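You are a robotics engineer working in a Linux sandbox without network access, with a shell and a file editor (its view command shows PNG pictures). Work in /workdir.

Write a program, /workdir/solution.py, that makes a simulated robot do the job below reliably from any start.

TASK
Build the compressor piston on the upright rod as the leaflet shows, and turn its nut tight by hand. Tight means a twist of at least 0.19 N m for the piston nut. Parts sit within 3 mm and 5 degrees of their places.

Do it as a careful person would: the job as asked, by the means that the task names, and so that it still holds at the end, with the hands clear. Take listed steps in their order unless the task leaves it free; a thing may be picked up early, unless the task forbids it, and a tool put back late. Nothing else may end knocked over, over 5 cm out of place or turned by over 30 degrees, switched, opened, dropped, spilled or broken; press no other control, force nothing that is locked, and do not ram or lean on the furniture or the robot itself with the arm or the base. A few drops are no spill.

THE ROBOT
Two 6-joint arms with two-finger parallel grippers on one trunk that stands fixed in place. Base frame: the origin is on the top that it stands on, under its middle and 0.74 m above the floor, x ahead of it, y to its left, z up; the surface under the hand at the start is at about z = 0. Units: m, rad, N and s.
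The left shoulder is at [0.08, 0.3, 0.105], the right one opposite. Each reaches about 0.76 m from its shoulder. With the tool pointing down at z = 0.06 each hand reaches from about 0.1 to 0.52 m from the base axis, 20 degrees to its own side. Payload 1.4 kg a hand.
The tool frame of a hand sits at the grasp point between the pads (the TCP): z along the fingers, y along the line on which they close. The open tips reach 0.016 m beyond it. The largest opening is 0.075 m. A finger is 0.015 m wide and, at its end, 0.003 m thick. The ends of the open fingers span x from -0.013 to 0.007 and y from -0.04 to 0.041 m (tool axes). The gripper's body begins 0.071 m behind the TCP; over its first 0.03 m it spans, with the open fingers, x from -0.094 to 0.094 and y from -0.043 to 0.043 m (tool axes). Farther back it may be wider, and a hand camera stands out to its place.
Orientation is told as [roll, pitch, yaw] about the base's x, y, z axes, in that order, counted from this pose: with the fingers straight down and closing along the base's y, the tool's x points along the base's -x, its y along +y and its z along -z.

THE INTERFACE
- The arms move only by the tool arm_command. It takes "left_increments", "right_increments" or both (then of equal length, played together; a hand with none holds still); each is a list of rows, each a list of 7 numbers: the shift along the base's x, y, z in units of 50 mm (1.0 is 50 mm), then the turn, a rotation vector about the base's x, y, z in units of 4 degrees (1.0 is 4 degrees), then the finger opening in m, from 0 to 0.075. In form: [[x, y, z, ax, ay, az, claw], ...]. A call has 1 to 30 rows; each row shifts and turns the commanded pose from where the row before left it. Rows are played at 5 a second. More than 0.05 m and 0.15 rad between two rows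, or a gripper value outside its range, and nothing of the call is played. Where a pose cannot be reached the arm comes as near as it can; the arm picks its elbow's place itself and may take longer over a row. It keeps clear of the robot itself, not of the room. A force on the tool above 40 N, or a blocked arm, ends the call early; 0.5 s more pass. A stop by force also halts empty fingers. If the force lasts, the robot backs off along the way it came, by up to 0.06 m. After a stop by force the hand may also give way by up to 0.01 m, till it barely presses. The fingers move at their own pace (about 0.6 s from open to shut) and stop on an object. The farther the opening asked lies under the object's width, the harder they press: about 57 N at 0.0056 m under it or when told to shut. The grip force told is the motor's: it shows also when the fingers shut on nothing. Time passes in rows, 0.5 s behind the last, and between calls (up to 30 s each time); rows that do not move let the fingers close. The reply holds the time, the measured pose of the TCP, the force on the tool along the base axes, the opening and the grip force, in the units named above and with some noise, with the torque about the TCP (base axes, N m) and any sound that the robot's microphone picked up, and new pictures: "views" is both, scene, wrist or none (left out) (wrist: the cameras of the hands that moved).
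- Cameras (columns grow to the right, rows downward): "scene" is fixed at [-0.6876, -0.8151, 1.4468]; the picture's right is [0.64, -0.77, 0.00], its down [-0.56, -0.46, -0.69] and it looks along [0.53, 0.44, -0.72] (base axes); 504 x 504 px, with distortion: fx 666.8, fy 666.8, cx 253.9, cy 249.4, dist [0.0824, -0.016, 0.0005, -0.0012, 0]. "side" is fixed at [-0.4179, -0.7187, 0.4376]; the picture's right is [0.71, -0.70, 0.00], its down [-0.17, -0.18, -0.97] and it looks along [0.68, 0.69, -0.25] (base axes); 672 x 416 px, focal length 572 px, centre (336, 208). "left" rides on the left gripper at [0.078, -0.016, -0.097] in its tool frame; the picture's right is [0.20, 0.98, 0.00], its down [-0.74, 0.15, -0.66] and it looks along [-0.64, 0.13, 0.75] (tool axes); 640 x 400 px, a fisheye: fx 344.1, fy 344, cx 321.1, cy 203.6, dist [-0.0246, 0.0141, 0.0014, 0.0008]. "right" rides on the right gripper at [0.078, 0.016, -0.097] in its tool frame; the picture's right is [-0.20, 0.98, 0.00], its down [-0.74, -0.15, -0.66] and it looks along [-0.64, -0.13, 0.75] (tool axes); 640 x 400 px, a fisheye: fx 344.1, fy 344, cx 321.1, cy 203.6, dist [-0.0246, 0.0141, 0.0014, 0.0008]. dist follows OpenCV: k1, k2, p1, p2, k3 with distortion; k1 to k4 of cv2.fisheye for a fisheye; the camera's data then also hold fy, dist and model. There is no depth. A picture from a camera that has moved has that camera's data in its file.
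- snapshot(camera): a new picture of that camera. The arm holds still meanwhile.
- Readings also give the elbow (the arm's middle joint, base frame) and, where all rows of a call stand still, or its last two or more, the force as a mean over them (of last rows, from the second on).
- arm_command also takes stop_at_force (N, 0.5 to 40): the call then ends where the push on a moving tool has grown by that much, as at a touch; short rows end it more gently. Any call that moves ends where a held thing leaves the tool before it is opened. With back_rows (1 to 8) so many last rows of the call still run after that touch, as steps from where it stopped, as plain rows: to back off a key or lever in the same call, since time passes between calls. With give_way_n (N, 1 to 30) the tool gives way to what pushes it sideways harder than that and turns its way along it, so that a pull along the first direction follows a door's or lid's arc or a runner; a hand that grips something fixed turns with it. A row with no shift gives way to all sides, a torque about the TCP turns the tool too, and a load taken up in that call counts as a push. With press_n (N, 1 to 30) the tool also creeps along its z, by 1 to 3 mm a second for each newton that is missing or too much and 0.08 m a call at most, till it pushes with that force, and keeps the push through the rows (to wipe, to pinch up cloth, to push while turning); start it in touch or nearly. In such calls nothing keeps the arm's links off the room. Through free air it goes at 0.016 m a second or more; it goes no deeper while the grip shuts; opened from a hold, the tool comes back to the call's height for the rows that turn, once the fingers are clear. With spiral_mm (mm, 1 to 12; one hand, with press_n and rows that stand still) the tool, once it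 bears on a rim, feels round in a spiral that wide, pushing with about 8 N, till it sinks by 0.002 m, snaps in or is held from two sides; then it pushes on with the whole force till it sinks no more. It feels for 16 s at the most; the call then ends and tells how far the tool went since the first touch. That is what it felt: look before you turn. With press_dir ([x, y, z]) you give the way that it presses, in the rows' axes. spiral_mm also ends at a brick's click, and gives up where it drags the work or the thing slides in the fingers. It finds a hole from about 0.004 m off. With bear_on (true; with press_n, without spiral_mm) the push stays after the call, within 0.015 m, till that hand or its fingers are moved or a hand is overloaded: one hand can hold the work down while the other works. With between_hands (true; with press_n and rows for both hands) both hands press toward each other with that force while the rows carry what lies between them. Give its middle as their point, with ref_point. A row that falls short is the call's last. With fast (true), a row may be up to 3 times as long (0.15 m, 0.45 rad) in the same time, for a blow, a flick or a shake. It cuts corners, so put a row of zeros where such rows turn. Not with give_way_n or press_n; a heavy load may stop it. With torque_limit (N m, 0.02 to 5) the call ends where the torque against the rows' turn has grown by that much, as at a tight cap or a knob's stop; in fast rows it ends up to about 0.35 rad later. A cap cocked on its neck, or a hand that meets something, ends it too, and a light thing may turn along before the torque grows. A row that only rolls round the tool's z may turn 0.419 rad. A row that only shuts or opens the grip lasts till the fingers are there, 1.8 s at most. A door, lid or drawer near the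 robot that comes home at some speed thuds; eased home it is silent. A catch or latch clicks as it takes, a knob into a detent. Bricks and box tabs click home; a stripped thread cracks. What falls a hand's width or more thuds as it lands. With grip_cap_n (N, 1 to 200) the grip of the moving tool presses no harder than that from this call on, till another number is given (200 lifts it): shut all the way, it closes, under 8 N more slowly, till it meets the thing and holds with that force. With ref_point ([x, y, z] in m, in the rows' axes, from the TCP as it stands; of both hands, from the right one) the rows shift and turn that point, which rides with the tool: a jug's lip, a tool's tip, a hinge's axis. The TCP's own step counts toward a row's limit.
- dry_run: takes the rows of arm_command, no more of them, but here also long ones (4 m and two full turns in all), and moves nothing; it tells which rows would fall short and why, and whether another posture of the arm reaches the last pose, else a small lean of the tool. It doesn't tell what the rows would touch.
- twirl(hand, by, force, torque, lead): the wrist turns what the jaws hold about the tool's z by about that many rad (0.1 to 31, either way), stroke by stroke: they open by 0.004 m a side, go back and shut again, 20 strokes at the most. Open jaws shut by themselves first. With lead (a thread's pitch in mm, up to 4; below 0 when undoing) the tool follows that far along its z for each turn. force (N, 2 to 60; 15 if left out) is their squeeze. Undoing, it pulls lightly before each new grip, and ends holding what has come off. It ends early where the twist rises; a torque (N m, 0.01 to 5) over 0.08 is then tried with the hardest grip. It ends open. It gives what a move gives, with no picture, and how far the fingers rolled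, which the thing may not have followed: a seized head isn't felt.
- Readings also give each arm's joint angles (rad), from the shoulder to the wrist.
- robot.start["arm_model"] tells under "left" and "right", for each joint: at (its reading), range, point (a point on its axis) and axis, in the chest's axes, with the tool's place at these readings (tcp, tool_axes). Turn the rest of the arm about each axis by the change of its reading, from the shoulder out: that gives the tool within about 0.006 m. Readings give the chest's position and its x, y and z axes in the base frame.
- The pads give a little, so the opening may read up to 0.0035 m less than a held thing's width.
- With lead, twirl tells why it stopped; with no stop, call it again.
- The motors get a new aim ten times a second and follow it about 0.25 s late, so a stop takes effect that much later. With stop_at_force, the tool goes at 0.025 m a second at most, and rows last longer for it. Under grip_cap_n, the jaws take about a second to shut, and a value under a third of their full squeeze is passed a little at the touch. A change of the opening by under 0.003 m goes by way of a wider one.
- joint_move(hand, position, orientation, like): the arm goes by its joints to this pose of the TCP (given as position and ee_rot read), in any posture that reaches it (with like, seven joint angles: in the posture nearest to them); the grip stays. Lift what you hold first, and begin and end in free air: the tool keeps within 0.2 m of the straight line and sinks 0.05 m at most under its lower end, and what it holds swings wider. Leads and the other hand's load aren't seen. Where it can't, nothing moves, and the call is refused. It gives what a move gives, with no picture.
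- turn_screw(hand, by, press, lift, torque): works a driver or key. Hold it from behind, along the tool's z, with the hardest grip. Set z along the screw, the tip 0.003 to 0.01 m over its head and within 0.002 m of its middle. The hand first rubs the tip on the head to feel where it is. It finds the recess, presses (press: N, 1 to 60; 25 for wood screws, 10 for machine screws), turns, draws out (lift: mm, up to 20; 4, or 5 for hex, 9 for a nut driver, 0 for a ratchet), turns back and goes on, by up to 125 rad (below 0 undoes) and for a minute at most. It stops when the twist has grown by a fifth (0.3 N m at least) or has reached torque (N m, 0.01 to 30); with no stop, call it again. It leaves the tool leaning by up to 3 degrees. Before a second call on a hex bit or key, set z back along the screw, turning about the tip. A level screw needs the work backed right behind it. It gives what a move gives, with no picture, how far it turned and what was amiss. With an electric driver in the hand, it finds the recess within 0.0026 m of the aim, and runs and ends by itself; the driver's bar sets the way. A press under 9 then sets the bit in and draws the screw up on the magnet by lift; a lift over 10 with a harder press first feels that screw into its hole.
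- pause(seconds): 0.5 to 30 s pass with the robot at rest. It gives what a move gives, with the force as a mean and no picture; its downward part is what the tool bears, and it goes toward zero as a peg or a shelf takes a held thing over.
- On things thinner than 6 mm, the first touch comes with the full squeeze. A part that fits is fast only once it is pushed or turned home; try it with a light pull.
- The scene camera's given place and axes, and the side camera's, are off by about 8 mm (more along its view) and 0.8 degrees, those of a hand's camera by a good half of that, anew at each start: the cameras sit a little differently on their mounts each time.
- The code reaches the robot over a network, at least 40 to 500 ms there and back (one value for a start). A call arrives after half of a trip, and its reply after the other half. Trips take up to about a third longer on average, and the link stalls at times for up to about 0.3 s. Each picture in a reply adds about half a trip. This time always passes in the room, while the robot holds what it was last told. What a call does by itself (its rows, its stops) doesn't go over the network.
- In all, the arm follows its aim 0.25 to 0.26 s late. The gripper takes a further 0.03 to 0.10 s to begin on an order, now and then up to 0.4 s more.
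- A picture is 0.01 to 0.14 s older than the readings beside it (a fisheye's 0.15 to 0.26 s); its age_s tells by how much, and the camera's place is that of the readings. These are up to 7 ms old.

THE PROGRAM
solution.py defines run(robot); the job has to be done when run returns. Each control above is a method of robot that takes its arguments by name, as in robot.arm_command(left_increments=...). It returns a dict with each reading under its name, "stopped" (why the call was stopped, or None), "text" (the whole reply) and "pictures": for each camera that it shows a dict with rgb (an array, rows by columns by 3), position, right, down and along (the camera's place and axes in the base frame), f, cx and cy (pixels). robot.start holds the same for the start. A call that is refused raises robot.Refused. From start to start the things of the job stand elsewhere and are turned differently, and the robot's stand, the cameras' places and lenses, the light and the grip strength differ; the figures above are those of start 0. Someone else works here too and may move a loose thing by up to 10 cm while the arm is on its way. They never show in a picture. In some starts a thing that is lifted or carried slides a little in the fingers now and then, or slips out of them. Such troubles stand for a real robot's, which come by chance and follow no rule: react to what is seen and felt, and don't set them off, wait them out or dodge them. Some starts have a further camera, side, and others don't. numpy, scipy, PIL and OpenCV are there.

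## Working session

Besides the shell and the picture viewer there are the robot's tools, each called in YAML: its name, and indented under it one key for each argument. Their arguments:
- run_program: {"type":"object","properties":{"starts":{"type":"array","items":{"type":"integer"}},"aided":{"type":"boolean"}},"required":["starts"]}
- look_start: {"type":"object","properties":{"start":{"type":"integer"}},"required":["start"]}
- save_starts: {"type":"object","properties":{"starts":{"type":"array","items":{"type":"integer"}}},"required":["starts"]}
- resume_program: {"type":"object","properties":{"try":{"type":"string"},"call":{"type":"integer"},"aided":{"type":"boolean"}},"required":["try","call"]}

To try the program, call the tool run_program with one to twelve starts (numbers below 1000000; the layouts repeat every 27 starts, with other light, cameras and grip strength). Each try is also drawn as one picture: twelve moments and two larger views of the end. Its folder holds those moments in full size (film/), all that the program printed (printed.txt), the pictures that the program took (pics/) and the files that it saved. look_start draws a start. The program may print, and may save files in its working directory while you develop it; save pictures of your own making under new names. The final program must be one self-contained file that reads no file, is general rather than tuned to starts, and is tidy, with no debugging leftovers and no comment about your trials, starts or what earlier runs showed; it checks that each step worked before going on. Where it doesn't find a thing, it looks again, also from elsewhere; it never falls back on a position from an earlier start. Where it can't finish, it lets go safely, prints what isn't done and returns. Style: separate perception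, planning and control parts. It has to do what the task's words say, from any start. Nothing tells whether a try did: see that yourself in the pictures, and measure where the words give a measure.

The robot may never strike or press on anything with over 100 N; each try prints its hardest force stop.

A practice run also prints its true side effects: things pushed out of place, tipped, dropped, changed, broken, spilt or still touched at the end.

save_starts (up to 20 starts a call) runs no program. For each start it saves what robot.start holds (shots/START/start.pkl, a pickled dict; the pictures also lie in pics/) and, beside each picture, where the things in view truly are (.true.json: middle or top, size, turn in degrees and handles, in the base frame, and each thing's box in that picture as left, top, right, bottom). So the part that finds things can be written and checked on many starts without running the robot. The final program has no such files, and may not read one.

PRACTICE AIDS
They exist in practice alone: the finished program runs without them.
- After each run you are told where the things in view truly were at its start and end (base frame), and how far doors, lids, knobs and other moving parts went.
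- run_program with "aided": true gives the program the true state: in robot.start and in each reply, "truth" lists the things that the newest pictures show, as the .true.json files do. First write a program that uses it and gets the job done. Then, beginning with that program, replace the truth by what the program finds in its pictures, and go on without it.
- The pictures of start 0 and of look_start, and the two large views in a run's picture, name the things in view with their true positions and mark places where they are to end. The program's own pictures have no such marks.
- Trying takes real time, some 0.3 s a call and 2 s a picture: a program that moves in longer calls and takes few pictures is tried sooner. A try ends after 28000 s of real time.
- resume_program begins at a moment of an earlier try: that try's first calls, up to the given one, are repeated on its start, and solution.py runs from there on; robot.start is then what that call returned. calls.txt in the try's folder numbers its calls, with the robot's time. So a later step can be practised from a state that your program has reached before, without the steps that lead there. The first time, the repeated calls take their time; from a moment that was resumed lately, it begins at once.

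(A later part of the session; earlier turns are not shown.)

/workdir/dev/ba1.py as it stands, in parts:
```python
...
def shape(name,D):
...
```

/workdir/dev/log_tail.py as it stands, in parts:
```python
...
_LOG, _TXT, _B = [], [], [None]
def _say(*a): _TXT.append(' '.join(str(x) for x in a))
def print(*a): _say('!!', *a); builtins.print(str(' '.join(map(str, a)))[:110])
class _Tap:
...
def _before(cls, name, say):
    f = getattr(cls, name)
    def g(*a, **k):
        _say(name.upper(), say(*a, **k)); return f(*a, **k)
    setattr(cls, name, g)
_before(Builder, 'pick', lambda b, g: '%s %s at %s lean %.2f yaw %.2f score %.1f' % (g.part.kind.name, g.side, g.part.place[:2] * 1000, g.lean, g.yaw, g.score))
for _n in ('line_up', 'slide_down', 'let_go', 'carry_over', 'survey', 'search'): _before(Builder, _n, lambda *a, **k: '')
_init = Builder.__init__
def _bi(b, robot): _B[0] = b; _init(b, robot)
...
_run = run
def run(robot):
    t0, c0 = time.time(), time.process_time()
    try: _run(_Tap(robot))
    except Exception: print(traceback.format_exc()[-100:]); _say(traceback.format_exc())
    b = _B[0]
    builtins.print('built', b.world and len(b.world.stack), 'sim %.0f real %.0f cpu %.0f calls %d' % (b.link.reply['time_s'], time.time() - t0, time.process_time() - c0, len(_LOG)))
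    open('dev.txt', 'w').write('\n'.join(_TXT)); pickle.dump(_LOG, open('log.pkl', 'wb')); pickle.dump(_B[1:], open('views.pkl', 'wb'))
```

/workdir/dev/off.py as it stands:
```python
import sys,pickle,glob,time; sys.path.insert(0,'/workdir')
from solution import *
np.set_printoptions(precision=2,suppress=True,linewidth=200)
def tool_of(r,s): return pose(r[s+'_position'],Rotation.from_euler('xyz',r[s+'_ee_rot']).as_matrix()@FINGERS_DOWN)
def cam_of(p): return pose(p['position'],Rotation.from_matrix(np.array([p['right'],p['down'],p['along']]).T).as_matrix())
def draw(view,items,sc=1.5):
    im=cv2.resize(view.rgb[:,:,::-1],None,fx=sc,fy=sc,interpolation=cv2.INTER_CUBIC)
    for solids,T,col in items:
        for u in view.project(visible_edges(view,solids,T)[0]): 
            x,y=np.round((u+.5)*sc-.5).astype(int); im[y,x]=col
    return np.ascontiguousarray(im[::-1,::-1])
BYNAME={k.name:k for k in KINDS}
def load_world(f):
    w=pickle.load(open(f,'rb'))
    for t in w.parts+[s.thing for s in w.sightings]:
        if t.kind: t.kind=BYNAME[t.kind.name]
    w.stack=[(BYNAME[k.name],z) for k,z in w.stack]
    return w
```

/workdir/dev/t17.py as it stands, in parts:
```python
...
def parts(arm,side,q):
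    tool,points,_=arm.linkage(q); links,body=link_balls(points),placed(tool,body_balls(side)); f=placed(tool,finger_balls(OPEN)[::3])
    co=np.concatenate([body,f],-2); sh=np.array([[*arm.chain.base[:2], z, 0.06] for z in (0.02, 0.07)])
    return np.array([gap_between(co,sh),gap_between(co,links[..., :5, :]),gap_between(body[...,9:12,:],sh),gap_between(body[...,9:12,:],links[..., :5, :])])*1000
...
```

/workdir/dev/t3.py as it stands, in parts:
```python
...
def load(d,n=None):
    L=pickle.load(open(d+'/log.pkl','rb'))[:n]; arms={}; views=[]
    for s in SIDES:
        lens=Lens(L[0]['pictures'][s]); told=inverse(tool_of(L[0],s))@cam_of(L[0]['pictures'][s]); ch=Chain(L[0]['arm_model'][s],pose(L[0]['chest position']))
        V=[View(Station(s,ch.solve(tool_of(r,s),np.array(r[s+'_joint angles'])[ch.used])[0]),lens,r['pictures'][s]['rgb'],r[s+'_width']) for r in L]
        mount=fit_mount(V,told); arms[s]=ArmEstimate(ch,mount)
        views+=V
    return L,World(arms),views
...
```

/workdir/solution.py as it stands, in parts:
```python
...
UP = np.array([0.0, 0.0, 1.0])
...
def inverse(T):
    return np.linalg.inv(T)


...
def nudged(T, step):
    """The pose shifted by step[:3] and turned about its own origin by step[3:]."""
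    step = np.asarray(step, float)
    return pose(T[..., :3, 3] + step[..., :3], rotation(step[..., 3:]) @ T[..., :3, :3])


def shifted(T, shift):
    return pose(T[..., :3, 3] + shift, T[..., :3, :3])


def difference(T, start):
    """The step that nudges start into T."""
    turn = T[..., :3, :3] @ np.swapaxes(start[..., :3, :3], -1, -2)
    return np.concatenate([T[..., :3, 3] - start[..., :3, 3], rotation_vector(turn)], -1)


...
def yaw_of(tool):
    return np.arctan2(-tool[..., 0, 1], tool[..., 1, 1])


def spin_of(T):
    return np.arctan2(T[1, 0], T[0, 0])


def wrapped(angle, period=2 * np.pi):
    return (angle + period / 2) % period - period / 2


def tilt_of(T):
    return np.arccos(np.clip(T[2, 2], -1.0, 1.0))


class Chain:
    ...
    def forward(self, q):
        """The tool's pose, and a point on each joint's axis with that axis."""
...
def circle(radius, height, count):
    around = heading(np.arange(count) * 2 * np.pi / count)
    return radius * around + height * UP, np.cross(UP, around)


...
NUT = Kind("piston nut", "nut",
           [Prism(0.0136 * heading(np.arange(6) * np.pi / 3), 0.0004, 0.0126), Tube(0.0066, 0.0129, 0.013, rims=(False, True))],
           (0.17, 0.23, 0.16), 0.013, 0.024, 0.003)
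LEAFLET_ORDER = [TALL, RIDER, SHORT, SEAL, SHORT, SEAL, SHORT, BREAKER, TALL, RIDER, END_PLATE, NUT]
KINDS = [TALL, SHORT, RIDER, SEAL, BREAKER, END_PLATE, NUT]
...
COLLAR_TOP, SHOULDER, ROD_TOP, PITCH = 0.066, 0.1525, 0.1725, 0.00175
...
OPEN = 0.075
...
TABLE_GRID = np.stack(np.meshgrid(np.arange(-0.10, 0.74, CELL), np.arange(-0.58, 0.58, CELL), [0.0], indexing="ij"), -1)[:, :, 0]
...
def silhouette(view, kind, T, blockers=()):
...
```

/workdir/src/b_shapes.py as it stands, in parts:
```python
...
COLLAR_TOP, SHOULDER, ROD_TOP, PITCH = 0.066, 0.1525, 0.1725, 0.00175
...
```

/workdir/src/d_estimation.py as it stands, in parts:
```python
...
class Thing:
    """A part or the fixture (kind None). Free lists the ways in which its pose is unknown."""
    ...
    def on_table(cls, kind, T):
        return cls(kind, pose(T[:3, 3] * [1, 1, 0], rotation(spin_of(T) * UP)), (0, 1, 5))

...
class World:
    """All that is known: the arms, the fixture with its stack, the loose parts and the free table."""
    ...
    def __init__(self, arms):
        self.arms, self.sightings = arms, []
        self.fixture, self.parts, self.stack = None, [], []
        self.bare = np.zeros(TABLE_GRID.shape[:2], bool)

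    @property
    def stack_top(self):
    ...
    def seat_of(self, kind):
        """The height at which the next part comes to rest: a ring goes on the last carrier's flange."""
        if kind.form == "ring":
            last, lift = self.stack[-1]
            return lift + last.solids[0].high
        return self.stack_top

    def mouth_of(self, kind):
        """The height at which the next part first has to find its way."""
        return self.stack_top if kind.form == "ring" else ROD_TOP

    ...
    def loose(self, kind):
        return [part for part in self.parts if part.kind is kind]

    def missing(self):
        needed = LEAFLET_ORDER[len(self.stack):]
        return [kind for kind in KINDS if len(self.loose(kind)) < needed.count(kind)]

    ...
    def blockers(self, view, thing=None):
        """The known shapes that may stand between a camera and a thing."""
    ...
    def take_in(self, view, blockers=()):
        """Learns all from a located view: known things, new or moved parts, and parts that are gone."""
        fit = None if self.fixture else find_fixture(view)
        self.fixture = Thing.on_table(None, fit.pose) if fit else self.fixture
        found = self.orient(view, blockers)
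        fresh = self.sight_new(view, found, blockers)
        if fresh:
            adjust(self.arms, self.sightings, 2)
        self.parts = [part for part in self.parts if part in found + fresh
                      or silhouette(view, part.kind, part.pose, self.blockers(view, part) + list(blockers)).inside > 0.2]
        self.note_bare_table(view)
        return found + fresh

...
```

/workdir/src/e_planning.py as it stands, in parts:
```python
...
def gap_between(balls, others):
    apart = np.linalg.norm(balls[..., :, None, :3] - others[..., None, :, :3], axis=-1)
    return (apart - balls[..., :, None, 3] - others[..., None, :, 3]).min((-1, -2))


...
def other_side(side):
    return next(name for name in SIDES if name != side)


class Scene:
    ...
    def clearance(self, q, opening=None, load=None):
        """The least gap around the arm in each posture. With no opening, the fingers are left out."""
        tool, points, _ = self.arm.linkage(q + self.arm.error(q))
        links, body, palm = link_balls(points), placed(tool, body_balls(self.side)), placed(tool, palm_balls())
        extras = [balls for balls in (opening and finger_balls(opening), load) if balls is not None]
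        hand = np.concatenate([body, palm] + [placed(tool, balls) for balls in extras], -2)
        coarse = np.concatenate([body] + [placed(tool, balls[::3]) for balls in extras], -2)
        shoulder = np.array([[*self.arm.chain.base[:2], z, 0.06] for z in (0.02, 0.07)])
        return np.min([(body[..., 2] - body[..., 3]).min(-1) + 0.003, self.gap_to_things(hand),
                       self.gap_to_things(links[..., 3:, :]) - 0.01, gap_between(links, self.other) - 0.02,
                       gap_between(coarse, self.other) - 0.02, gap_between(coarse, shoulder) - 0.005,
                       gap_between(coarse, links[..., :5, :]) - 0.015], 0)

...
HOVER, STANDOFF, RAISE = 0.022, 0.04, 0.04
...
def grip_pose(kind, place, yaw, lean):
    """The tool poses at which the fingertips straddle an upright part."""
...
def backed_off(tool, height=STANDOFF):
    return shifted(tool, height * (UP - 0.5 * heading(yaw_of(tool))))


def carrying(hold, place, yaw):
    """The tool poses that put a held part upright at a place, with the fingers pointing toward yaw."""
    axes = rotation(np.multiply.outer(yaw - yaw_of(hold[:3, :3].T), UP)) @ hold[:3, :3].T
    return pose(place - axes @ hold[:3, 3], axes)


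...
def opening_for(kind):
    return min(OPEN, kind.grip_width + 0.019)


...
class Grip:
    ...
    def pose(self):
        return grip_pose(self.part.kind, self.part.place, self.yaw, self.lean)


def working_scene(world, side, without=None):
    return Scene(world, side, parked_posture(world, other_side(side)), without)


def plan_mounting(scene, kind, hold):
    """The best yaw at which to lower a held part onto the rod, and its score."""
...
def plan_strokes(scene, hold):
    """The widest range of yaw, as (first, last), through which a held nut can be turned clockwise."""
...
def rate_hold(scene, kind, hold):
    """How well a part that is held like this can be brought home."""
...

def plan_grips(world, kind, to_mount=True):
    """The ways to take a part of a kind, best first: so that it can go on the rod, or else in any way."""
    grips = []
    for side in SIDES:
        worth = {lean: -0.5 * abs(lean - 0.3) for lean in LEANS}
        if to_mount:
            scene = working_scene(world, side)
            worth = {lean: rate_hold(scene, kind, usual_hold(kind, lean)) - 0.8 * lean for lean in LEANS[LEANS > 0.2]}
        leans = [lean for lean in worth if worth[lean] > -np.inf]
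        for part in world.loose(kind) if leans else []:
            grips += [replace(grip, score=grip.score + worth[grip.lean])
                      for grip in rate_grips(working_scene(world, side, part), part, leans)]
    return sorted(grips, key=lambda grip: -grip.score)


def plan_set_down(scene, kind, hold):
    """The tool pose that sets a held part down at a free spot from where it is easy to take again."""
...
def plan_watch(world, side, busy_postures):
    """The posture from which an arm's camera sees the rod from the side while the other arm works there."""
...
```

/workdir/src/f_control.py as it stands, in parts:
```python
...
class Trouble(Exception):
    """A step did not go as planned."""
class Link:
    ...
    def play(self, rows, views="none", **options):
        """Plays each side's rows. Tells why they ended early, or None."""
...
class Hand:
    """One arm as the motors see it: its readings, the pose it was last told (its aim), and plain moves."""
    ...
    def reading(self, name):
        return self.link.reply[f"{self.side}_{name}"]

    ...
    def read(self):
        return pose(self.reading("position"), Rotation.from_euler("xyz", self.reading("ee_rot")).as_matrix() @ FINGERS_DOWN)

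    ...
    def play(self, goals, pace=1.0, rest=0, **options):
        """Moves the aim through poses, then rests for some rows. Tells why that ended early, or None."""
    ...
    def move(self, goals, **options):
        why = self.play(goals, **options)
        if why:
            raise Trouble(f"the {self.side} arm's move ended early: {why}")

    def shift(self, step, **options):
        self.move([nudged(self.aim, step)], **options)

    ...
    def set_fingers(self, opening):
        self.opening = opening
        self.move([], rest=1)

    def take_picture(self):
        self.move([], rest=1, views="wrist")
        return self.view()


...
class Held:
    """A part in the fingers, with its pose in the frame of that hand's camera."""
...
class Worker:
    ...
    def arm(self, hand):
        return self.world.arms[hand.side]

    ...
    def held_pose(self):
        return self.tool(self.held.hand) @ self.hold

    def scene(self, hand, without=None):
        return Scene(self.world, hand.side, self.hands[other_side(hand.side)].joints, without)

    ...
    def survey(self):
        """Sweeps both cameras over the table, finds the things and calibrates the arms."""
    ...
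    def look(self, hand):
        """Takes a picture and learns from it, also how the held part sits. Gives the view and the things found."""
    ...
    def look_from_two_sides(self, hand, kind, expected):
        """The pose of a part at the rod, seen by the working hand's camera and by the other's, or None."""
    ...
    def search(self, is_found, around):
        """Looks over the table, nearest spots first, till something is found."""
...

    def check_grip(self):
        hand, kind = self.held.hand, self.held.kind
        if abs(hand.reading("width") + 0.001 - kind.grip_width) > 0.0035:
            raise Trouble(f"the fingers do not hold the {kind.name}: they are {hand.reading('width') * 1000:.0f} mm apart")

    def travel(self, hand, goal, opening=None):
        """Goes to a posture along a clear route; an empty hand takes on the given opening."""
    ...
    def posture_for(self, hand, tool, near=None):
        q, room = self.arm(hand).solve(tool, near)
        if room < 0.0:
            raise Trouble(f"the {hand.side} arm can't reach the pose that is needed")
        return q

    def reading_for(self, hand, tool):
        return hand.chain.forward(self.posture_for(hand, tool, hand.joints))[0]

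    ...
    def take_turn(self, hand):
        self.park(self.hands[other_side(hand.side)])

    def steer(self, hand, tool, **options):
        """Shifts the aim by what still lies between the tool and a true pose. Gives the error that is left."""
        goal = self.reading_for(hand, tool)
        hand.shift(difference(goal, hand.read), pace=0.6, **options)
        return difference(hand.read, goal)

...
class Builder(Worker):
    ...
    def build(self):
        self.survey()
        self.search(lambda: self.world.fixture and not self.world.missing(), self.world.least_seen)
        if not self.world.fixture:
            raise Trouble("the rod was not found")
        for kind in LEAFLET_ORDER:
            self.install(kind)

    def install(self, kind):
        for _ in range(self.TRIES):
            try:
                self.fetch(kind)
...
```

```bash
cd /workdir && python - <<'E'
import re
p='src/f_control.py'; s=open(p).read()
a=s.index('    def steer(self, hand, tool, **options):'); 
s=s[:a]+'''    def steer(self, hand, tool, gain=1.0):
        """Shifts the aim by what lies between the tool and a true pose, sideways only by a share. Gives the error left."""
        goal = self.reading_for(hand, tool)
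        hand.shift(difference(goal, hand.read) * [gain, gain, 1.0, gain, gain, gain], pace=0.6)
        return difference(hand.read, goal)

    def settle(self, hand, tool, tolerance=0.001):
        for gain in (1.0, 0.7, 0.6, 0.5, 0.5):
            error = self.steer(hand, tool, gain)
            if np.abs(error[:3]).max() < tolerance and np.abs(error[3:]).max() < 0.015:
                break

    def glide(self, hand, tools, **options):
        """Moves the aim by the steps between true poses, so that a push that is on stays on."""
        readings, q = [], hand.joints
        for tool in tools:
            q = self.posture_for(hand, tool, q)
            readings.append(hand.chain.forward(q)[0])
        lead = difference(hand.aim, readings[0])
        return hand.play([nudged(reading, lead) for reading in readings[1:]], **options)


class Builder(Worker):
    """The job: fetches each part in the leaflet's order, puts it on the rod, and runs the nut down."""
    TRIES = 7

    def __init__(self, robot):
        super().__init__(robot)
        self.failed_grips = []

    def build(self):
        self.survey()
        self.search(lambda: self.world.fixture and not self.world.missing(), self.world.least_seen)
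        if not self.world.fixture:
            raise Trouble("the rod was not found")
        for kind in LEAFLET_ORDER:
            self.install(kind)

    def install(self, kind):
        for _ in range(self.TRIES):
            try:
                self.fetch(kind)
                return self.screw_on() if kind is NUT else self.put_on()
            except Trouble as trouble:
                print(f"{kind.name}: {trouble}")
                self.recover()
        raise Trouble(f"the {kind.name} and all that follows it are not mounted")

    def recover(self):
        """Empties the hands after a trouble, and finds what has gone astray."""
        if self.held:
            self.world.last_loss = self.held_pose[:3, 3]
            if self.is_gripping():
                self.set_down()
            else:
                self.let_go(OPEN)
        self.search(lambda: not self.world.missing(), lambda spot: np.linalg.norm(spot - self.world.last_loss))

    # ---- Taking a part ----

    def fetch(self, kind):
        """Ends holding a part of this kind in a way that lets it go onto the rod."""
        if not self.search(lambda: self.world.loose(kind), self.world.least_seen):
            raise Trouble("it was not found")
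        grips = plan_grips(self.world, kind, self.failed_grips) or plan_grips(self.world, kind, self.failed_grips, to_mount=False)
        if not grips:
            raise Trouble("there is no way to take it")
        self.failed_grips.append(grips[0])
        self.pick(grips[0])
        if rate_hold(self.scene(self.held.hand), kind, self.hold) == -np.inf:
            raise Trouble("it has to be taken in another way")

    def pick(self, grip):
        hand, part = self.hands[grip.side], grip.part
        self.take_turn(hand)
        self.travel(hand, self.posture_for(hand, backed_off(grip.pose)), opening_for(part.kind))
        self.sight_part(hand, grip)
        self.steer(hand, shifted(grip.pose, 0.012 * UP))
        self.steer(hand, shifted(grip.pose, 0.005 * UP), 0.7)
        self.sight_part(hand, grip)
        self.settle(hand, grip.pose)
        hand.set_fingers(0.0)
        self.world.parts.remove(part)
        self.held = Held(hand, part.kind, inverse(self.tool(hand) @ self.arm(hand).mount) @ part.pose)
        self.check_grip()
        hand.shift(np.r_[RAISE * UP, 0, 0, 0], pace=0.4)
        self.look(hand)
        self.check_grip()

    def sight_part(self, hand, grip):
        if grip.part not in self.look(hand)[1]:
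            self.world.forget(grip.part)
            raise Trouble("it is no longer where it was")
        if grip.part.kind is NUT:
            grip.yaw += wrapped(spin_of(grip.part.pose) - grip.yaw, np.pi / 3)

    def set_down(self):
        """Puts the held part on a free spot of the table."""
        hand, kind = self.held.hand, self.held.kind
        if np.linalg.norm((self.held_pose - self.world.fixture.pose)[:2, 3]) < 0.03:
            hand.shift(np.r_[(ROD_TOP + HOVER - self.held_pose[2, 3]) * UP, 0, 0, 0], pace=0.4)
        self.take_turn(hand)
        tool = plan_set_down(self.scene(hand), kind, self.hold)
        if tool is None:
            raise Trouble("there is no free spot for it")
        self.travel(hand, self.posture_for(hand, shifted(tool, RAISE * UP)))
        self.look(hand)
        tool = carrying(self.hold, (tool @ self.hold)[:3, 3] * [1, 1, 0], yaw_of(tool))
        for height in (0.012, 0.003, -0.003):
            self.steer(hand, shifted(tool, height * UP))
        self.world.parts.append(Thing.on_table(kind, self.held_pose))
        self.let_go(opening_for(kind))
        self.look(hand)

    # ---- Putting a part on the rod ----

    def over_rod(self, height, yaw):
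        return carrying(self.hold, self.world.fixture.place + height * UP, yaw)

    def carry_over(self, yaws):
        """Brings the held part over the rod, and the other hand's camera to its side, clear of work at these yaws."""
        hand, watcher = self.held.hand, self.hands[other_side(self.held.hand.side)]
        heights = (ROD_TOP + HOVER, self.world.seat_of(self.held.kind))
        postures = [self.posture_for(hand, self.over_rod(z, yaw)) for yaw in yaws for z in heights]
        self.travel(hand, postures[0])
        self.check_grip()
        watching = plan_watch(self.world, watcher.side, postures)
        if watching is not None:
            self.travel(watcher, watching, OPEN)

    def locate_held(self):
        self.check_grip()
        return self.look_from_two_sides(self.held.hand, self.held.kind, self.held_pose)

    def line_up(self, yaw):
        """Brings the held part from above to just over the place where it has to find its way."""
        hand, mouth = self.held.hand, self.world.mouth_of(self.held.kind)
        if self.held_pose[2, 3] > mouth + 0.03:
            self.steer(hand, self.over_rod(ROD_TOP + 0.01, yaw))
        self.steer(hand, self.over_rod(mouth + 0.011, yaw))
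        self.locate_held()
        for height, gain in ((0.006, 1.0), (0.004, 0.6), (0.003, 0.5), (0.003, 0.5), (0.003, 0.5)):
            error = self.steer(hand, self.over_rod(mouth + height, yaw), gain)
            if height < 0.005 and np.linalg.norm(error[:2]) < 0.0008 and np.abs(error[3:]).max() < 0.012:
                break

    def rub(self, radius):
        """Takes the held part to the rod's axis and once round it, with the push that is on."""
        hand = self.held.hand
        centre = shifted(hand.aim, 0.7 * (self.world.fixture.place - self.held_pose[:3, 3]) * [1, 1, 0])
        hand.move([centre, *shifted(centre, circle(radius, 0.0, 10)[0]), centre])

    def slide_down(self, yaw):
        """Lowers the held part with a light push, rubbing it round where it sticks. Tells whether it reached its seat."""
        hand, kind = self.held.hand, self.held.kind
        seat, narrows = self.world.seat_of(kind), min(self.world.mouth_of(kind), SHOULDER)
        radii = [0.002, 0.003, 0.004, 0.0055]
        told = height = self.held_pose[2, 3]
        while height > seat + 0.0015:
            target = max(seat - 0.006, height - (0.008 if height > narrows - 0.003 else 0.018))
            why = self.glide(hand, [self.over_rod(told, yaw), self.over_rod(target, yaw)], pace=0.2)
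            if why:
                raise Trouble(f"the way down ended early: {why}")
            told, before, height = target, height, self.held_pose[2, 3]
            if height > max(before - 0.002, seat + 0.0015):
                if height < seat + 0.003 or not radii:
                    break
                self.rub(radii.pop(0))
                height = self.held_pose[2, 3]
        self.check_grip()
        return height < seat + 0.003

    def is_seated(self, T, kind):
        return T is not None and tilt_of(T) < 0.06 and np.abs(
            T[:3, 3] - self.world.fixture.place - self.world.seat_of(kind) * UP).max() < 0.002

    def put_on(self):
        hand, kind = self.held.hand, self.held.kind
        yaw = plan_mounting(self.scene(hand), kind, self.hold)[0]
        self.carry_over([yaw])
        for _ in range(4):
            self.line_up(yaw)
            if self.slide_down(yaw) or self.is_seated(self.locate_held(), kind):
                break
            print(f"{kind.name}: it did not go home, so it is lifted and lined up anew")
            self.steer(hand, self.over_rod(self.world.mouth_of(kind) + 0.02, yaw))
        else:
            raise Trouble("it does not go onto the rod")
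        self.let_go(OPEN)
        seat = self.world.seat_of(kind)
        if not self.is_seated(self.look_from_two_sides(hand, kind, shifted(self.world.fixture.pose, seat * UP)), kind):
            raise Trouble("it does not sit in its place")
        self.world.stack.append((kind, seat))

    def let_go(self, opening):
        hand, self.held = self.held.hand, None
        hand.set_fingers(opening)
        hand.move([backed_off(hand.aim, 0.02), backed_off(hand.aim, 0.05)], pace=0.5)

    def screw_on(self):
        pass


def run(robot):
    builder = Builder(robot)
    try:
        builder.build()
    except Trouble as trouble:
        print(f"Not done: {trouble}")
'''
s=s.replace('''    def check_grip(self):
        hand, kind = self.held.hand, self.held.kind
        if abs(hand.reading("width") + 0.001 - kind.grip_width) > 0.0035:
            raise Trouble(f"the fingers do not hold the {kind.name}: they are {hand.reading('width') * 1000:.0f} mm apart")
''','''    def is_gripping(self):
        return self.held.hand.reading("width") > 0.005

    def check_grip(self):
        width = self.held.hand.reading("width")
        if abs(width + 0.001 - self.held.kind.grip_width) > 0.0035:
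            raise Trouble(f"it is not gripped as it should be: the fingers are {width * 1000:.0f} mm apart")
''')
open(p,'w').write(s)

p='src/e_planning.py'; s=open(p).read()
s=s.replace("gap_between(coarse, shoulder) - 0.005","gap_between(coarse, shoulder) - 0.018")
s=s.replace('''def plan_grips(world, kind, to_mount=True):
    """The ways to take a part of a kind, best first: so that it can go on the rod, or else in any way."""''','''def plan_grips(world, kind, tried, to_mount=True):
    """The ways to take a part of a kind, best first: so that it can go on the rod, or else in any way."""''')
s=s.replace("return sorted(grips, key=lambda grip: -grip.score)","return sorted(grips, key=lambda grip: 2.0 * sum(grip.likeness(other) for other in tried) - grip.score)")
s=s.replace('''        return grip_pose(self.part.kind, self.part.place, self.yaw, self.lean)
''','''        return grip_pose(self.part.kind, self.part.place, self.yaw, self.lean)

    def likeness(self, other):
        same = self.side == other.side and self.part is other.part
        return same * np.exp(-((self.yaw - other.yaw) / 0.4) ** 2 - ((self.lean - other.lean) / 0.2) ** 2)
''')
open(p,'w').write(s)

p='src/d_estimation.py'; s=open(p).read()
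s=s.replace('''        self.bare = np.zeros(TABLE_GRID.shape[:2], bool)
''','''        self.bare = np.zeros(TABLE_GRID.shape[:2], bool)
        self.last_loss = np.zeros(3)
''')
s=s.replace('''    def missing(self):''','''    def forget(self, part):
        self.parts, self.last_loss = [other for other in self.parts if other is not part], part.place

    def missing(self):''')
s=s.replace('''        self.parts = [part for part in self.parts if part in found + fresh
                      or silhouette(view, part.kind, part.pose, self.blockers(view, part) + list(blockers)).inside > 0.2]
''','''        for part in [part for part in self.parts if part not in found + fresh]:
            if silhouette(view, part.kind, part.pose, self.blockers(view, part) + list(blockers)).inside <= 0.2:
                self.forget(part)
''')
open(p,'w').write(s)

p='dev/log_tail.py'; s=open(p).read()
s=s.replace("for _n in ('line_up',","for _n in ('recover', 'set_down', 'rub', 'line_up',")
s=s.replace("_init = Builder.__init__","""def _save(b, kind):
    pickle.dump((b.world, {s: (h.aim, h.opening) for s, h in b.hands.items()}, len(_LOG) - 1), open('state_%d.pkl' % len(b.world.stack), 'wb')); _flush()
    return '%s after call %d' % (kind.name, len(_LOG) - 1)
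def _flush(): open('dev.txt', 'w').write('\\n'.join(_TXT))
_before(Builder, 'install', _save)
_RESUME = globals().get('_RESUME')
if _RESUME:
    def _build(b):
        b.world, aims, _ = pickle.load(open(_RESUME, 'rb')); names = {k.name: k for k in KINDS}
        for t in b.world.parts + [s.thing for s in b.world.sightings]:
            if t.kind: t.kind = names[t.kind.name]
        b.world.stack = [(names[k.name], z) for k, z in b.world.stack]
        for s, h in b.hands.items(): h.aim, h.opening = aims[s]
        b.assemble()
    Builder.build = _build
    def _hand(h, link, side, f=Hand.__init__):
        now, link.reply = link.reply, pickle.load(open(_RESUME.rsplit('/', 1)[0] + '/start.pkl', 'rb')); f(h, link, side); link.reply = now
    Hand.__init__ = _hand
_init = Builder.__init__""")
s=s.replace("    try: _run(_Tap(robot))","    pickle.dump(pickle.load(open(_RESUME.rsplit('/', 1)[0] + '/start.pkl', 'rb')) if _RESUME else robot.start, open('start.pkl', 'wb'))\n    try: _run(_Tap(robot))")
open(p,'w').write(s)
p='src/f_control.py'; s=open(p).read()
s=s.replace('''            raise Trouble("the rod was not found")
        for kind in LEAFLET_ORDER:
            self.install(kind)
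''','''            raise Trouble("the rod was not found")
        self.assemble()

    def assemble(self):
        for kind in LEAFLET_ORDER[len(self.world.stack):]:
            self.install(kind)
''')
open(p,'w').write(s)
E
cat > dev/build.py <<'E'
import glob,sys
src=''.join(open(f).read() for f in sorted(glob.glob('/workdir/src/*.py')))
tail=''.join(("_RESUME = '/workdir/%s'\n"%f) if f.endswith('.pkl') else open(f).read() for f in sys.argv[1:])
open('/workdir/solution.py','w').write(src.rstrip('\n')+'\n'+('\n\n'+tail if tail else ''))
E
python dev/build.py dev/log_tail.py && python -c "import solution"
```

```text
(no output)
```

run_program:
  starts: [2,0]
  aided: true

```text
start 2: the program ran to its end; ended at 18 s after 8 calls; force stops 0; side effects: none; picture: runs/011_start2/film.png
truly, at the start (base frame, m): tall carrier middle [0.489, 0.119, 0.01], turned 143.0 degrees; rider band middle [0.212, 0.135, 0.007], turned -143.0 degrees; short carrier middle [0.184, -0.056, 0.007], turned -25.0 degrees; sealing ring middle [0.214, 0.236, 0.004], turned 97.0 degrees; short carrier middle [0.332, 0.374, 0.007], turned 29.0 degrees; sealing ring middle [0.297, -0.164, 0.004], turned -175.0 degrees; short carrier middle [0.432, -0.049, 0.007], turned 85.0 degrees; breaker ring middle [0.527, 0.363, 0.004], turned -78.0 degrees; tall carrier middle [0.461, -0.161, 0.01], turned 120.0 degrees; rider band middle [0.429, 0.229, 0.007], turned 145.0 degrees; end plate middle [0.303, 0.272, 0.005], turned -13.0 degrees; piston nut middle [0.342, -0.07, 0.007], turned 73.0 degrees; leaflet middle [0.666, 0.097, 0.133], turned -92.0 degrees
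truly, at the end (base frame, m): tall carrier middle [0.489, 0.119, 0.01], turned 143.0 degrees; rider band middle [0.212, 0.135, 0.007], turned -143.0 degrees; short carrier middle [0.184, -0.056, 0.007], turned -25.0 degrees; sealing ring middle [0.214, 0.236, 0.004], turned 97.0 degrees; short carrier middle [0.332, 0.374, 0.007], turned 29.0 degrees; sealing ring middle [0.297, -0.164, 0.004], turned -175.0 degrees; short carrier middle [0.432, -0.049, 0.007], turned 85.0 degrees; breaker ring middle [0.527, 0.363, 0.004], turned -78.0 degrees; tall carrier middle [0.461, -0.161, 0.01], turned 120.0 degrees; rider band middle [0.429, 0.229, 0.007], turned 145.0 degrees; end plate middle [0.303, 0.272, 0.005], turned -13.0 degrees; piston nut middle [0.342, -0.07, 0.007], turned 73.0 degrees; leaflet middle [0.666, 0.097, 0.133], turned -92.0 degrees
pickle.PicklingError: Can't pickle <class '<run_path>.World'>: import of module '<run_path>' failed

built 0 sim 18 real 74 cpu 53 calls 9

start 0: the program ran to its end; ended at 17 s after 8 calls; force stops 0; side effects: none; picture: runs/011_start0/film.png
truly, at the start (base frame, m): tall carrier middle [0.418, 0.012, 0.01], turned -158.0 degrees; rider band middle [0.256, -0.178, 0.007], turned 163.0 degrees; short carrier middle [0.2, -0.024, 0.007], turned -172.0 degrees; sealing ring middle [0.168, 0.098, 0.004], turned 91.0 degrees; short carrier middle [0.406, -0.105, 0.007], turned 146.0 degrees; sealing ring middle [0.349, 0.096, 0.004], turned -121.0 degrees; short carrier middle [0.408, -0.235, 0.007], turned -79.0 degrees; breaker ring middle [0.394, 0.267, 0.004], turned -23.0 degrees; tall carrier middle [0.44, -0.346, 0.01], turned -171.0 degrees; rider band middle [0.089, -0.103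, 0.007], turned 33.0 degrees; end plate middle [0.244, 0.16, 0.005], turned 91.0 degrees; piston nut middle [0.225, -0.311, 0.007], turned 5.0 degrees; leaflet middle [0.61, 0.054, 0.133], turned -97.0 degrees
truly, at the end (base frame, m): tall carrier middle [0.418, 0.012, 0.01], turned -158.0 degrees; short carrier middle [0.2, -0.024, 0.007], turned -172.0 degrees; sealing ring middle [0.168, 0.098, 0.004], turned 91.0 degrees; short carrier middle [0.406, -0.105, 0.007], turned 146.0 degrees; sealing ring middle [0.349, 0.096, 0.004], turned -121.0 degrees; short carrier middle [0.408, -0.235, 0.007], turned -79.0 degrees; breaker ring middle [0.394, 0.267, 0.004], turned -23.0 degrees; tall carrier middle [0.44, -0.346, 0.01], turned -171.0 degrees; rider band middle [0.089, -0.103, 0.007], turned 33.0 degrees; end plate middle [0.244, 0.16, 0.005], turned 91.0 degrees; piston nut middle [0.225, -0.311, 0.007], turned 5.0 degrees; leaflet middle [0.61, 0.054, 0.133], turned -97.0 degrees
pickle.PicklingError: Can't pickle <class '<run_path>.World'>: import of module '<run_path>' failed

built 0 sim 17 real 82 cpu 60 calls 9
```

```bash
cd /workdir && python - <<'E'
p='dev/log_tail.py'; s=open(p).read()
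s=s.replace("    t0, c0 = time.time(), time.process_time()\n","    t0, c0 = time.time(), time.process_time()\n    import sys, types; m = sys.modules[World.__module__] = types.ModuleType(World.__module__); m.__dict__.update(globals())\n")
open(p,'w').write(s)
p='dev/off.py'; s=open(p).read()
s=s.replace("from solution import *\n","from solution import *\nsys.modules['<run_path>']=sys.modules['solution']; from builtins import print\n")
open(p,'w').write(s)
E
python dev/build.py dev/log_tail.py && python -c "import solution"
```

```text
(no output)
```

run_program:
  starts: [2,0]
  aided: true

```text
start 2: the program ran to its end; ended at 586 s after 318 calls; force stops 0; side effects: stack nut is still touched; picture: runs/012_start2/film.png
truly, at the start (base frame, m): tall carrier middle [0.489, 0.119, 0.01], turned 143.0 degrees; rider band middle [0.212, 0.135, 0.007], turned -143.0 degrees; short carrier middle [0.184, -0.056, 0.007], turned -25.0 degrees; sealing ring middle [0.214, 0.236, 0.004], turned 97.0 degrees; short carrier middle [0.332, 0.374, 0.007], turned 29.0 degrees; sealing ring middle [0.297, -0.164, 0.004], turned -175.0 degrees; short carrier middle [0.432, -0.049, 0.007], turned 85.0 degrees; breaker ring middle [0.527, 0.363, 0.004], turned -78.0 degrees; tall carrier middle [0.461, -0.161, 0.01], turned 120.0 degrees; rider band middle [0.429, 0.229, 0.007], turned 145.0 degrees; end plate middle [0.303, 0.272, 0.005], turned -13.0 degrees; piston nut middle [0.342, -0.07, 0.007], turned 73.0 degrees; leaflet middle [0.666, 0.097, 0.133], turned -92.0 degrees
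truly, at the end (base frame, m): tall carrier middle [0.335, 0.05, 0.076], turned 122.0 degrees; rider band middle [0.336, 0.05, 0.079], turned -161.0 degrees; short carrier middle [0.335, 0.05, 0.093], turned 5.0 degrees; sealing ring middle [0.335, 0.049, 0.109], turned 74.0 degrees; short carrier middle [0.335, 0.05, 0.106], turned -30.0 degrees; sealing ring middle [0.336, 0.05, 0.095], turned -154.0 degrees; short carrier middle [0.335, 0.05, 0.12], turned 63.0 degrees; breaker ring middle [0.336, 0.05, 0.122], turned -129.0 degrees; tall carrier middle [0.335, 0.05, 0.136], turned 153.0 degrees; rider band middle [0.336, 0.05, 0.139], turned 113.0 degrees; end plate middle [0.335, 0.05, 0.151], turned -50.0 degrees; piston nut middle [0.338, -0.068, 0.04], turned 76.0 degrees; leaflet middle [0.666, 0.097, 0.133], turned -92.0 degrees
built 11 sim 586 real 568 cpu 176 calls 319

start 0: the program ran to its end; ended at 627 s after 332 calls; force stops 0; side effects: stack nut is still touched; picture: runs/012_start0/film.png
truly, at the start (base frame, m): tall carrier middle [0.418, 0.012, 0.01], turned -158.0 degrees; rider band middle [0.256, -0.178, 0.007], turned 163.0 degrees; short carrier middle [0.2, -0.024, 0.007], turned -172.0 degrees; sealing ring middle [0.168, 0.098, 0.004], turned 91.0 degrees; short carrier middle [0.406, -0.105, 0.007], turned 146.0 degrees; sealing ring middle [0.349, 0.096, 0.004], turned -121.0 degrees; short carrier middle [0.408, -0.235, 0.007], turned -79.0 degrees; breaker ring middle [0.394, 0.267, 0.004], turned -23.0 degrees; tall carrier middle [0.44, -0.346, 0.01], turned -171.0 degrees; rider band middle [0.089, -0.103, 0.007], turned 33.0 degrees; end plate middle [0.244, 0.16, 0.005], turned 91.0 degrees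; piston nut middle [0.225, -0.311, 0.007], turned 5.0 degrees; leaflet middle [0.61, 0.054, 0.133], turned -97.0 degrees
truly, at the end (base frame, m): tall carrier middle [0.285, -0.05, 0.136], turned -174.0 degrees; short carrier middle [0.285, -0.05, 0.106], turned -153.0 degrees; sealing ring middle [0.286, -0.05, 0.095], turned 63.0 degrees; short carrier middle [0.285, -0.05, 0.12], turned -131.0 degrees; sealing ring middle [0.285, -0.051, 0.109], turned -142.0 degrees; short carrier middle [0.285, -0.05, 0.093], turned -44.0 degrees; breaker ring middle [0.285, -0.051, 0.122], turned -75.0 degrees; tall carrier middle [0.285, -0.05, 0.076], turned -116.0 degrees; rider band middle [0.286, -0.05, 0.139], turned 23.0 degrees; end plate middle [0.285, -0.05, 0.151], turned 71.0 degrees; piston nut middle [0.225, -0.311, 0.047], turned 5.0 degrees
short carrier: the right arm's move ended early: stopped in row 9 (right hand): the held thing left the tool; 
built 11 sim 627 real 622 cpu 209 calls 333
```

```bash
cd /workdir; grep -c RUB runs/012_start*/dev.txt; grep -E "^(PICK|INSTALL|RUB|RECOVER|SET_DOWN|!!)" runs/012_start2/dev.txt | tr '\n' ';' | cut -c1-2500; echo; grep -n -B12 -A32 "^RECOVER" runs/012_start0/dev.txt | cut -c1-220
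```

```text
runs/012_start0/dev.txt:5
runs/012_start2/dev.txt:2
INSTALL tall carrier after call 8;PICK tall carrier left at [484.2 127.5] lean 0.84 yaw -0.39 score -1.1;INSTALL rider band after call 38;PICK rider band right at [207.7 138.1] lean 0.78 yaw 1.25 score -1.4;INSTALL short carrier after call 67;PICK short carrier left at [183.4 -53.6] lean 0.78 yaw -1.24 score -0.6;RUB ;INSTALL sealing ring after call 96;PICK sealing ring left at [ 298.9 -160.3] lean 0.78 yaw -1.09 score -0.6;INSTALL short carrier after call 120;PICK short carrier left at [322.7 379.6] lean 0.38 yaw 0.29 score -0.3;INSTALL sealing ring after call 150;PICK sealing ring right at [207.3 239.1] lean 0.54 yaw 1.30 score -0.4;RUB ;INSTALL short carrier after call 179;PICK short carrier left at [430.3 -41.4] lean 0.38 yaw -0.35 score -0.3;INSTALL breaker ring after call 207;PICK breaker ring left at [517.4 372.3] lean 0.38 yaw 0.16 score -0.3;INSTALL tall carrier after call 232;PICK tall carrier right at [ 461.9 -152.6] lean 0.54 yaw 0.35 score -0.4;INSTALL rider band after call 257;PICK rider band left at [422.  236.7] lean 0.38 yaw -0.17 score -0.3;INSTALL end plate after call 283;PICK end plate left at [294.9 276.7] lean 0.38 yaw -0.10 score -0.3;INSTALL piston nut after call 307;PICK piston nut left at [341.2 -64.5] lean 0.54 yaw -0.81 score -0.6;

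195-  #132 t257 r F[ 2  0 -1] Tz0.02 w59.0 lag[ 1  1  0 -3 -3  2] pic 
196-   view found 3 fix shift [ 0.2 -1.   0.3]
197-  #133 t260 r F[0 0 0] Tz0.04 w59.0 lag[ 1  1  2 -1 -4  2]  
198-  #134 t261 r F[1 0 0] Tz-0.01 w59.0 lag[ 1  1  2  0 -4  2]  
199-  #135 t263 r F[0 0 0] Tz-0.02 w38.7 lag[ 1  1  1  1 -6  3]  
200-  #136 t264 r F[ 0  0 -1] Tz0.04 w38.7 lag[-1  0 -5 -9 13  3]  
201-  #137 t265 r F[ 0  1 -1] Tz-0.01 w38.7 lag[-1  0 -5 -9 13  3] pic 
202-   aloft r sup 0.80 seen 0.81 moved [-1.3  0.5  0.6] [1.5 1.5]
203-   view found 3 fix shift [ 0.9 -0.6 -1. ]
204-CARRY_OVER 
205-  #138 t270 r F[0 0 0] Tz-0.03 w0.2 lag[0 0 0 0 0 0]  stopped in row 9 (right hand): the held thing left the tool; the commanded pose is now the measured one
206-!! short carrier: the right arm's move ended early: stopped in row 9 (right hand): the held thing left the tool; the commanded pose is now the measured one
207:RECOVER 
208-LET_GO 
209-  #139 t272 r F[ 0 -1  0] Tz-0.05 w75.0 lag[ 0 -1 -1 -6  7 -1]  
210-  #140 t273 r F[ 0  0 -1] Tz0.00 w75.0 lag[  0  -1  -4 -10  11   2]  
211-SEARCH 
212-  #141 t275 r F[1 0 1] Tz0.02 w75.0 lag[ 3 -1 -3 -6  4 -5]  
213-  #142 t275 r F[2 0 0] Tz0.00 w75.0 lag[ 3 -1 -4 -8  6 -6] pic 
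214-   view found 4 fix shift [ 0.4 -0.7 -0.2] NEW short carrier [364.1 -67.8]
215-SEARCH 
216-PICK short carrier right at [202.4 -23.2] lean 0.46 yaw 0.50 score -0.6
217-  #143 t281 r F[0 0 1] Tz0.01 w58.7 lag[-1 -1 -1  6  8  4]  
218-  #144 t282 r F[ 0 -1  0] Tz0.01 w58.7 lag[-1 -1 -1  5 10  3] pic 
219-   view found 4 fix shift [0.1 0.2 0.6]
220-  #145 t286 r F[0 0 2] Tz-0.05 w58.7 lag[ 1 -1  0 -1  8 -1]  
221-  #146 t287 r F[0 0 1] Tz-0.01 w58.7 lag[ 1 -1 -1 -3  4 -1]  
222-  #147 t288 r F[0 1 1] Tz-0.01 w58.7 lag[ 1 -1 -1 -3  4 -1] pic 
223-   view found 2 fix shift [-0.  -0.2  0.2]
224-  #148 t291 r F[ 0 -2  1] Tz-0.03 w58.7 lag[ 2  0  1 -2  0 -2]  
225-  #149 t292 r F[0 1 2] Tz-0.06 w58.7 lag[ 3  0  2  2 -3 -6]  
226-  #150 t292 r F[ 0 -2  3] Tz-0.08 w58.7 lag[ 3  1  3  4 -7 -5]  
227-  #151 t293 r F[-1 -1  2] Tz0.02 w58.7 lag[ 3  1  4  5 -9 -5]  
228-  #152 t294 r F[-3  0  6] Tz-0.11 w58.5 lag[  4   1   4   7 -13  -8]  
229-  #153 t295 r F[0 0 3] Tz-0.01 w38.4 lag[ 3  2  3  7 -3 -3]  
230-  #154 t296 r F[ 0 -1 -1] Tz-0.03 w38.4 lag[  1  -3  -5 -18  11   0]  
231-  #155 t297 r F[ 0  0 -1] Tz-0.01 w38.4 lag[  1  -3  -5 -18  11   0] pic 
232-   aloft r sup 0.80 seen 0.81 moved [-2.2  0.6  1.2] [ 2. -0.]
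233-   view found 2 fix shift [-0.3 -0.4 -0.2]
234-CARRY_OVER 
235-  #156 t302 r F[0 1 1] Tz0.00 w38.4 lag[-1 -1 -2 -6  7 -4] part[ -1.2  -1.3 192.2] tilt[0.4 0.3]  
236-  #157 t305 l F[0 0 0] Tz-0.01 w75.0 lag[-2  3 -1 -1  0  2]  
237-LINE_UP 
238-  #158 t306 r F[0 1 0] Tz-0.05 w38.4 lag[ -1  -1  -4 -17  13  -4] part[  0.1  -0.1 182.1] tilt[0.4 0.6]  
239-   aloft r sup 0.85 seen 0.81 moved [ 0.6  0.8 -0.3] [-1.   0.7]
```

View /workdir/runs/012_start0/film.png

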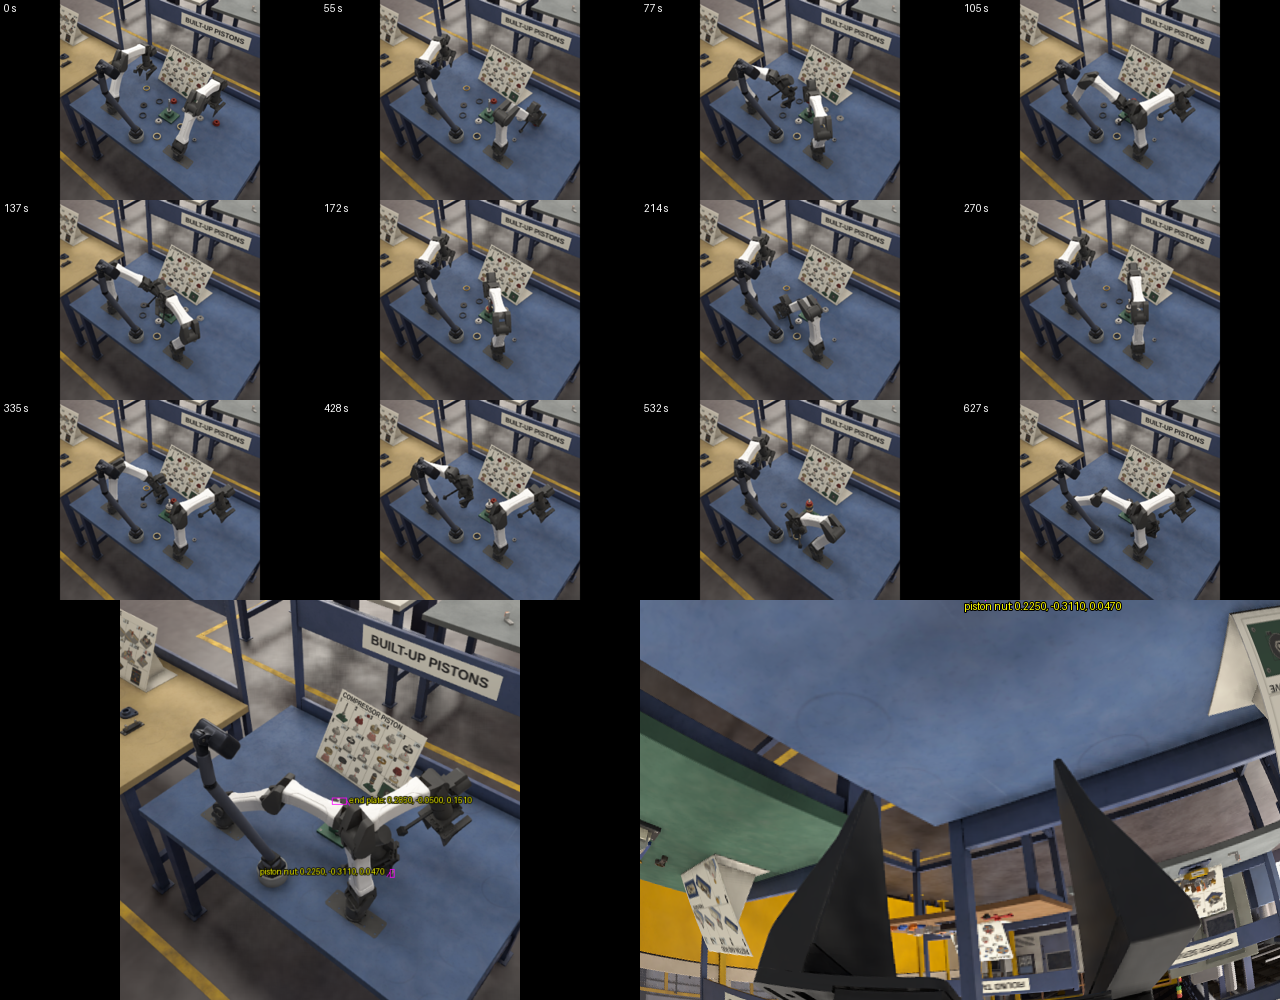

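```bash
cd /workdir && cat > dev/exp_nut.py <<'E'

def _screw(self):
    hand = self.held.hand
    first, last = plan_strokes(self.scene(hand), self.hold); _say('span', first, last)
    self.carry_over(np.linspace(first, last, 4))
    self.line_up(first)
    def tr():
        hand.take_picture(); t = [t for t in _LOG[-1]['truth'] if t['name'] == NUT.name]
        _say('    TRUTH', t and (np.array(t[0]['centre']) * 1000, t[0]['tilt'], t[0]['yaw']), [l for l in _LOG[-2]['text'].splitlines() if 'sound' in l or 'heard' in l], 'yaw %.0f' % np.degrees(yaw_of(self.tool(hand))))
    told = self.held_pose[2, 3]
    for z in (ROD_TOP - 0.003, ROD_TOP - 0.007):
        self.glide(hand, [self.over_rod(told, first), self.over_rod(z, first)], pace=0.2); told = z; tr()
    self.locate_held()
    yaws = np.linspace(first, last, 5)
    for a, b in zip(yaws, yaws[1:]):
        self.glide(hand, [self.over_rod(told, y) for y in np.linspace(a, b, 6)], torque_limit=0.4); tr()
    self.locate_held()
    self.glide(hand, [self.over_rod(told, last), self.over_rod(told + 0.013, last)], pace=0.2); tr()
    self.glide(hand, [self.over_rod(told + 0.013, last), self.over_rod(told + 0.005, last)], pace=0.2); tr()
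    hold = self.hold; place = self.held_pose[:3, 3] * UP + self.world.fixture.place; self.held = None
    for i in range(3):
        hand.set_fingers(opening_for(NUT)); tr()
        yaw = yaw_of(self.tool(hand)); start = yaw + 2 * np.pi / 3
        self.glide(hand, [carrying(hold, place, y) for y in np.linspace(yaw, start, 18)])
        self.settle(hand, carrying(hold, place, start)); tr()
        hand.set_fingers(0.0); tr()
        self.glide(hand, [carrying(hold, place - (start - y) / 2 / np.pi * PITCH * UP, y) for y in np.linspace(start, yaw, 18)], torque_limit=0.4); tr()
        place = place - PITCH / 3 * UP
    _say(_LOG[-2]['text'])
Builder.screw_on = _screw
E
python dev/build.py runs/012_start2/state_11.pkl dev/log_tail.py dev/exp_nut.py && python -c "import solution"
```

```text
(no output)
```

resume_program:
  try: "012_start2"
  call: 307
  aided: true

```text
start 2: the program ran to its end; ended at 670 s after 63 calls; force stops 0; side effects: stack nut is still touched; picture: runs/013_start2/film.png
truly, at the start (base frame, m): tall carrier middle [0.489, 0.119, 0.01], turned 143.0 degrees; rider band middle [0.212, 0.135, 0.007], turned -143.0 degrees; short carrier middle [0.184, -0.056, 0.007], turned -25.0 degrees; sealing ring middle [0.214, 0.236, 0.004], turned 97.0 degrees; short carrier middle [0.332, 0.374, 0.007], turned 29.0 degrees; sealing ring middle [0.297, -0.164, 0.004], turned -175.0 degrees; short carrier middle [0.432, -0.049, 0.007], turned 85.0 degrees; breaker ring middle [0.527, 0.363, 0.004], turned -78.0 degrees; tall carrier middle [0.461, -0.161, 0.01], turned 120.0 degrees; rider band middle [0.429, 0.229, 0.007], turned 145.0 degrees; end plate middle [0.303, 0.272, 0.005], turned -13.0 degrees; piston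 nut middle [0.342, -0.07, 0.007], turned 73.0 degrees; leaflet middle [0.666, 0.097, 0.133], turned -92.0 degrees
truly, at the end (base frame, m): tall carrier middle [0.335, 0.05, 0.076], turned 122.0 degrees; rider band middle [0.335, 0.05, 0.079], turned -162.0 degrees; short carrier middle [0.335, 0.05, 0.093], turned 4.0 degrees; sealing ring middle [0.336, 0.05, 0.109], turned 74.0 degrees; short carrier middle [0.335, 0.05, 0.106], turned -30.0 degrees; sealing ring middle [0.336, 0.05, 0.095], turned -155.0 degrees; short carrier middle [0.335, 0.05, 0.12], turned 63.0 degrees; breaker ring middle [0.336, 0.05, 0.122], turned -129.0 degrees; tall carrier middle [0.335, 0.05, 0.136], turned 152.0 degrees; rider band middle [0.336, 0.05, 0.139], turned 113.0 degrees; end plate middle [0.335, 0.05, 0.151], turned -50.0 degrees; piston nut middle [0.335, 0.05, 0.171], turned 4.0 degrees; leaflet middle [0.666, 0.097, 0.133], turned -92.0 degrees
built 11 sim 670 real 113 cpu 17 calls 64
```

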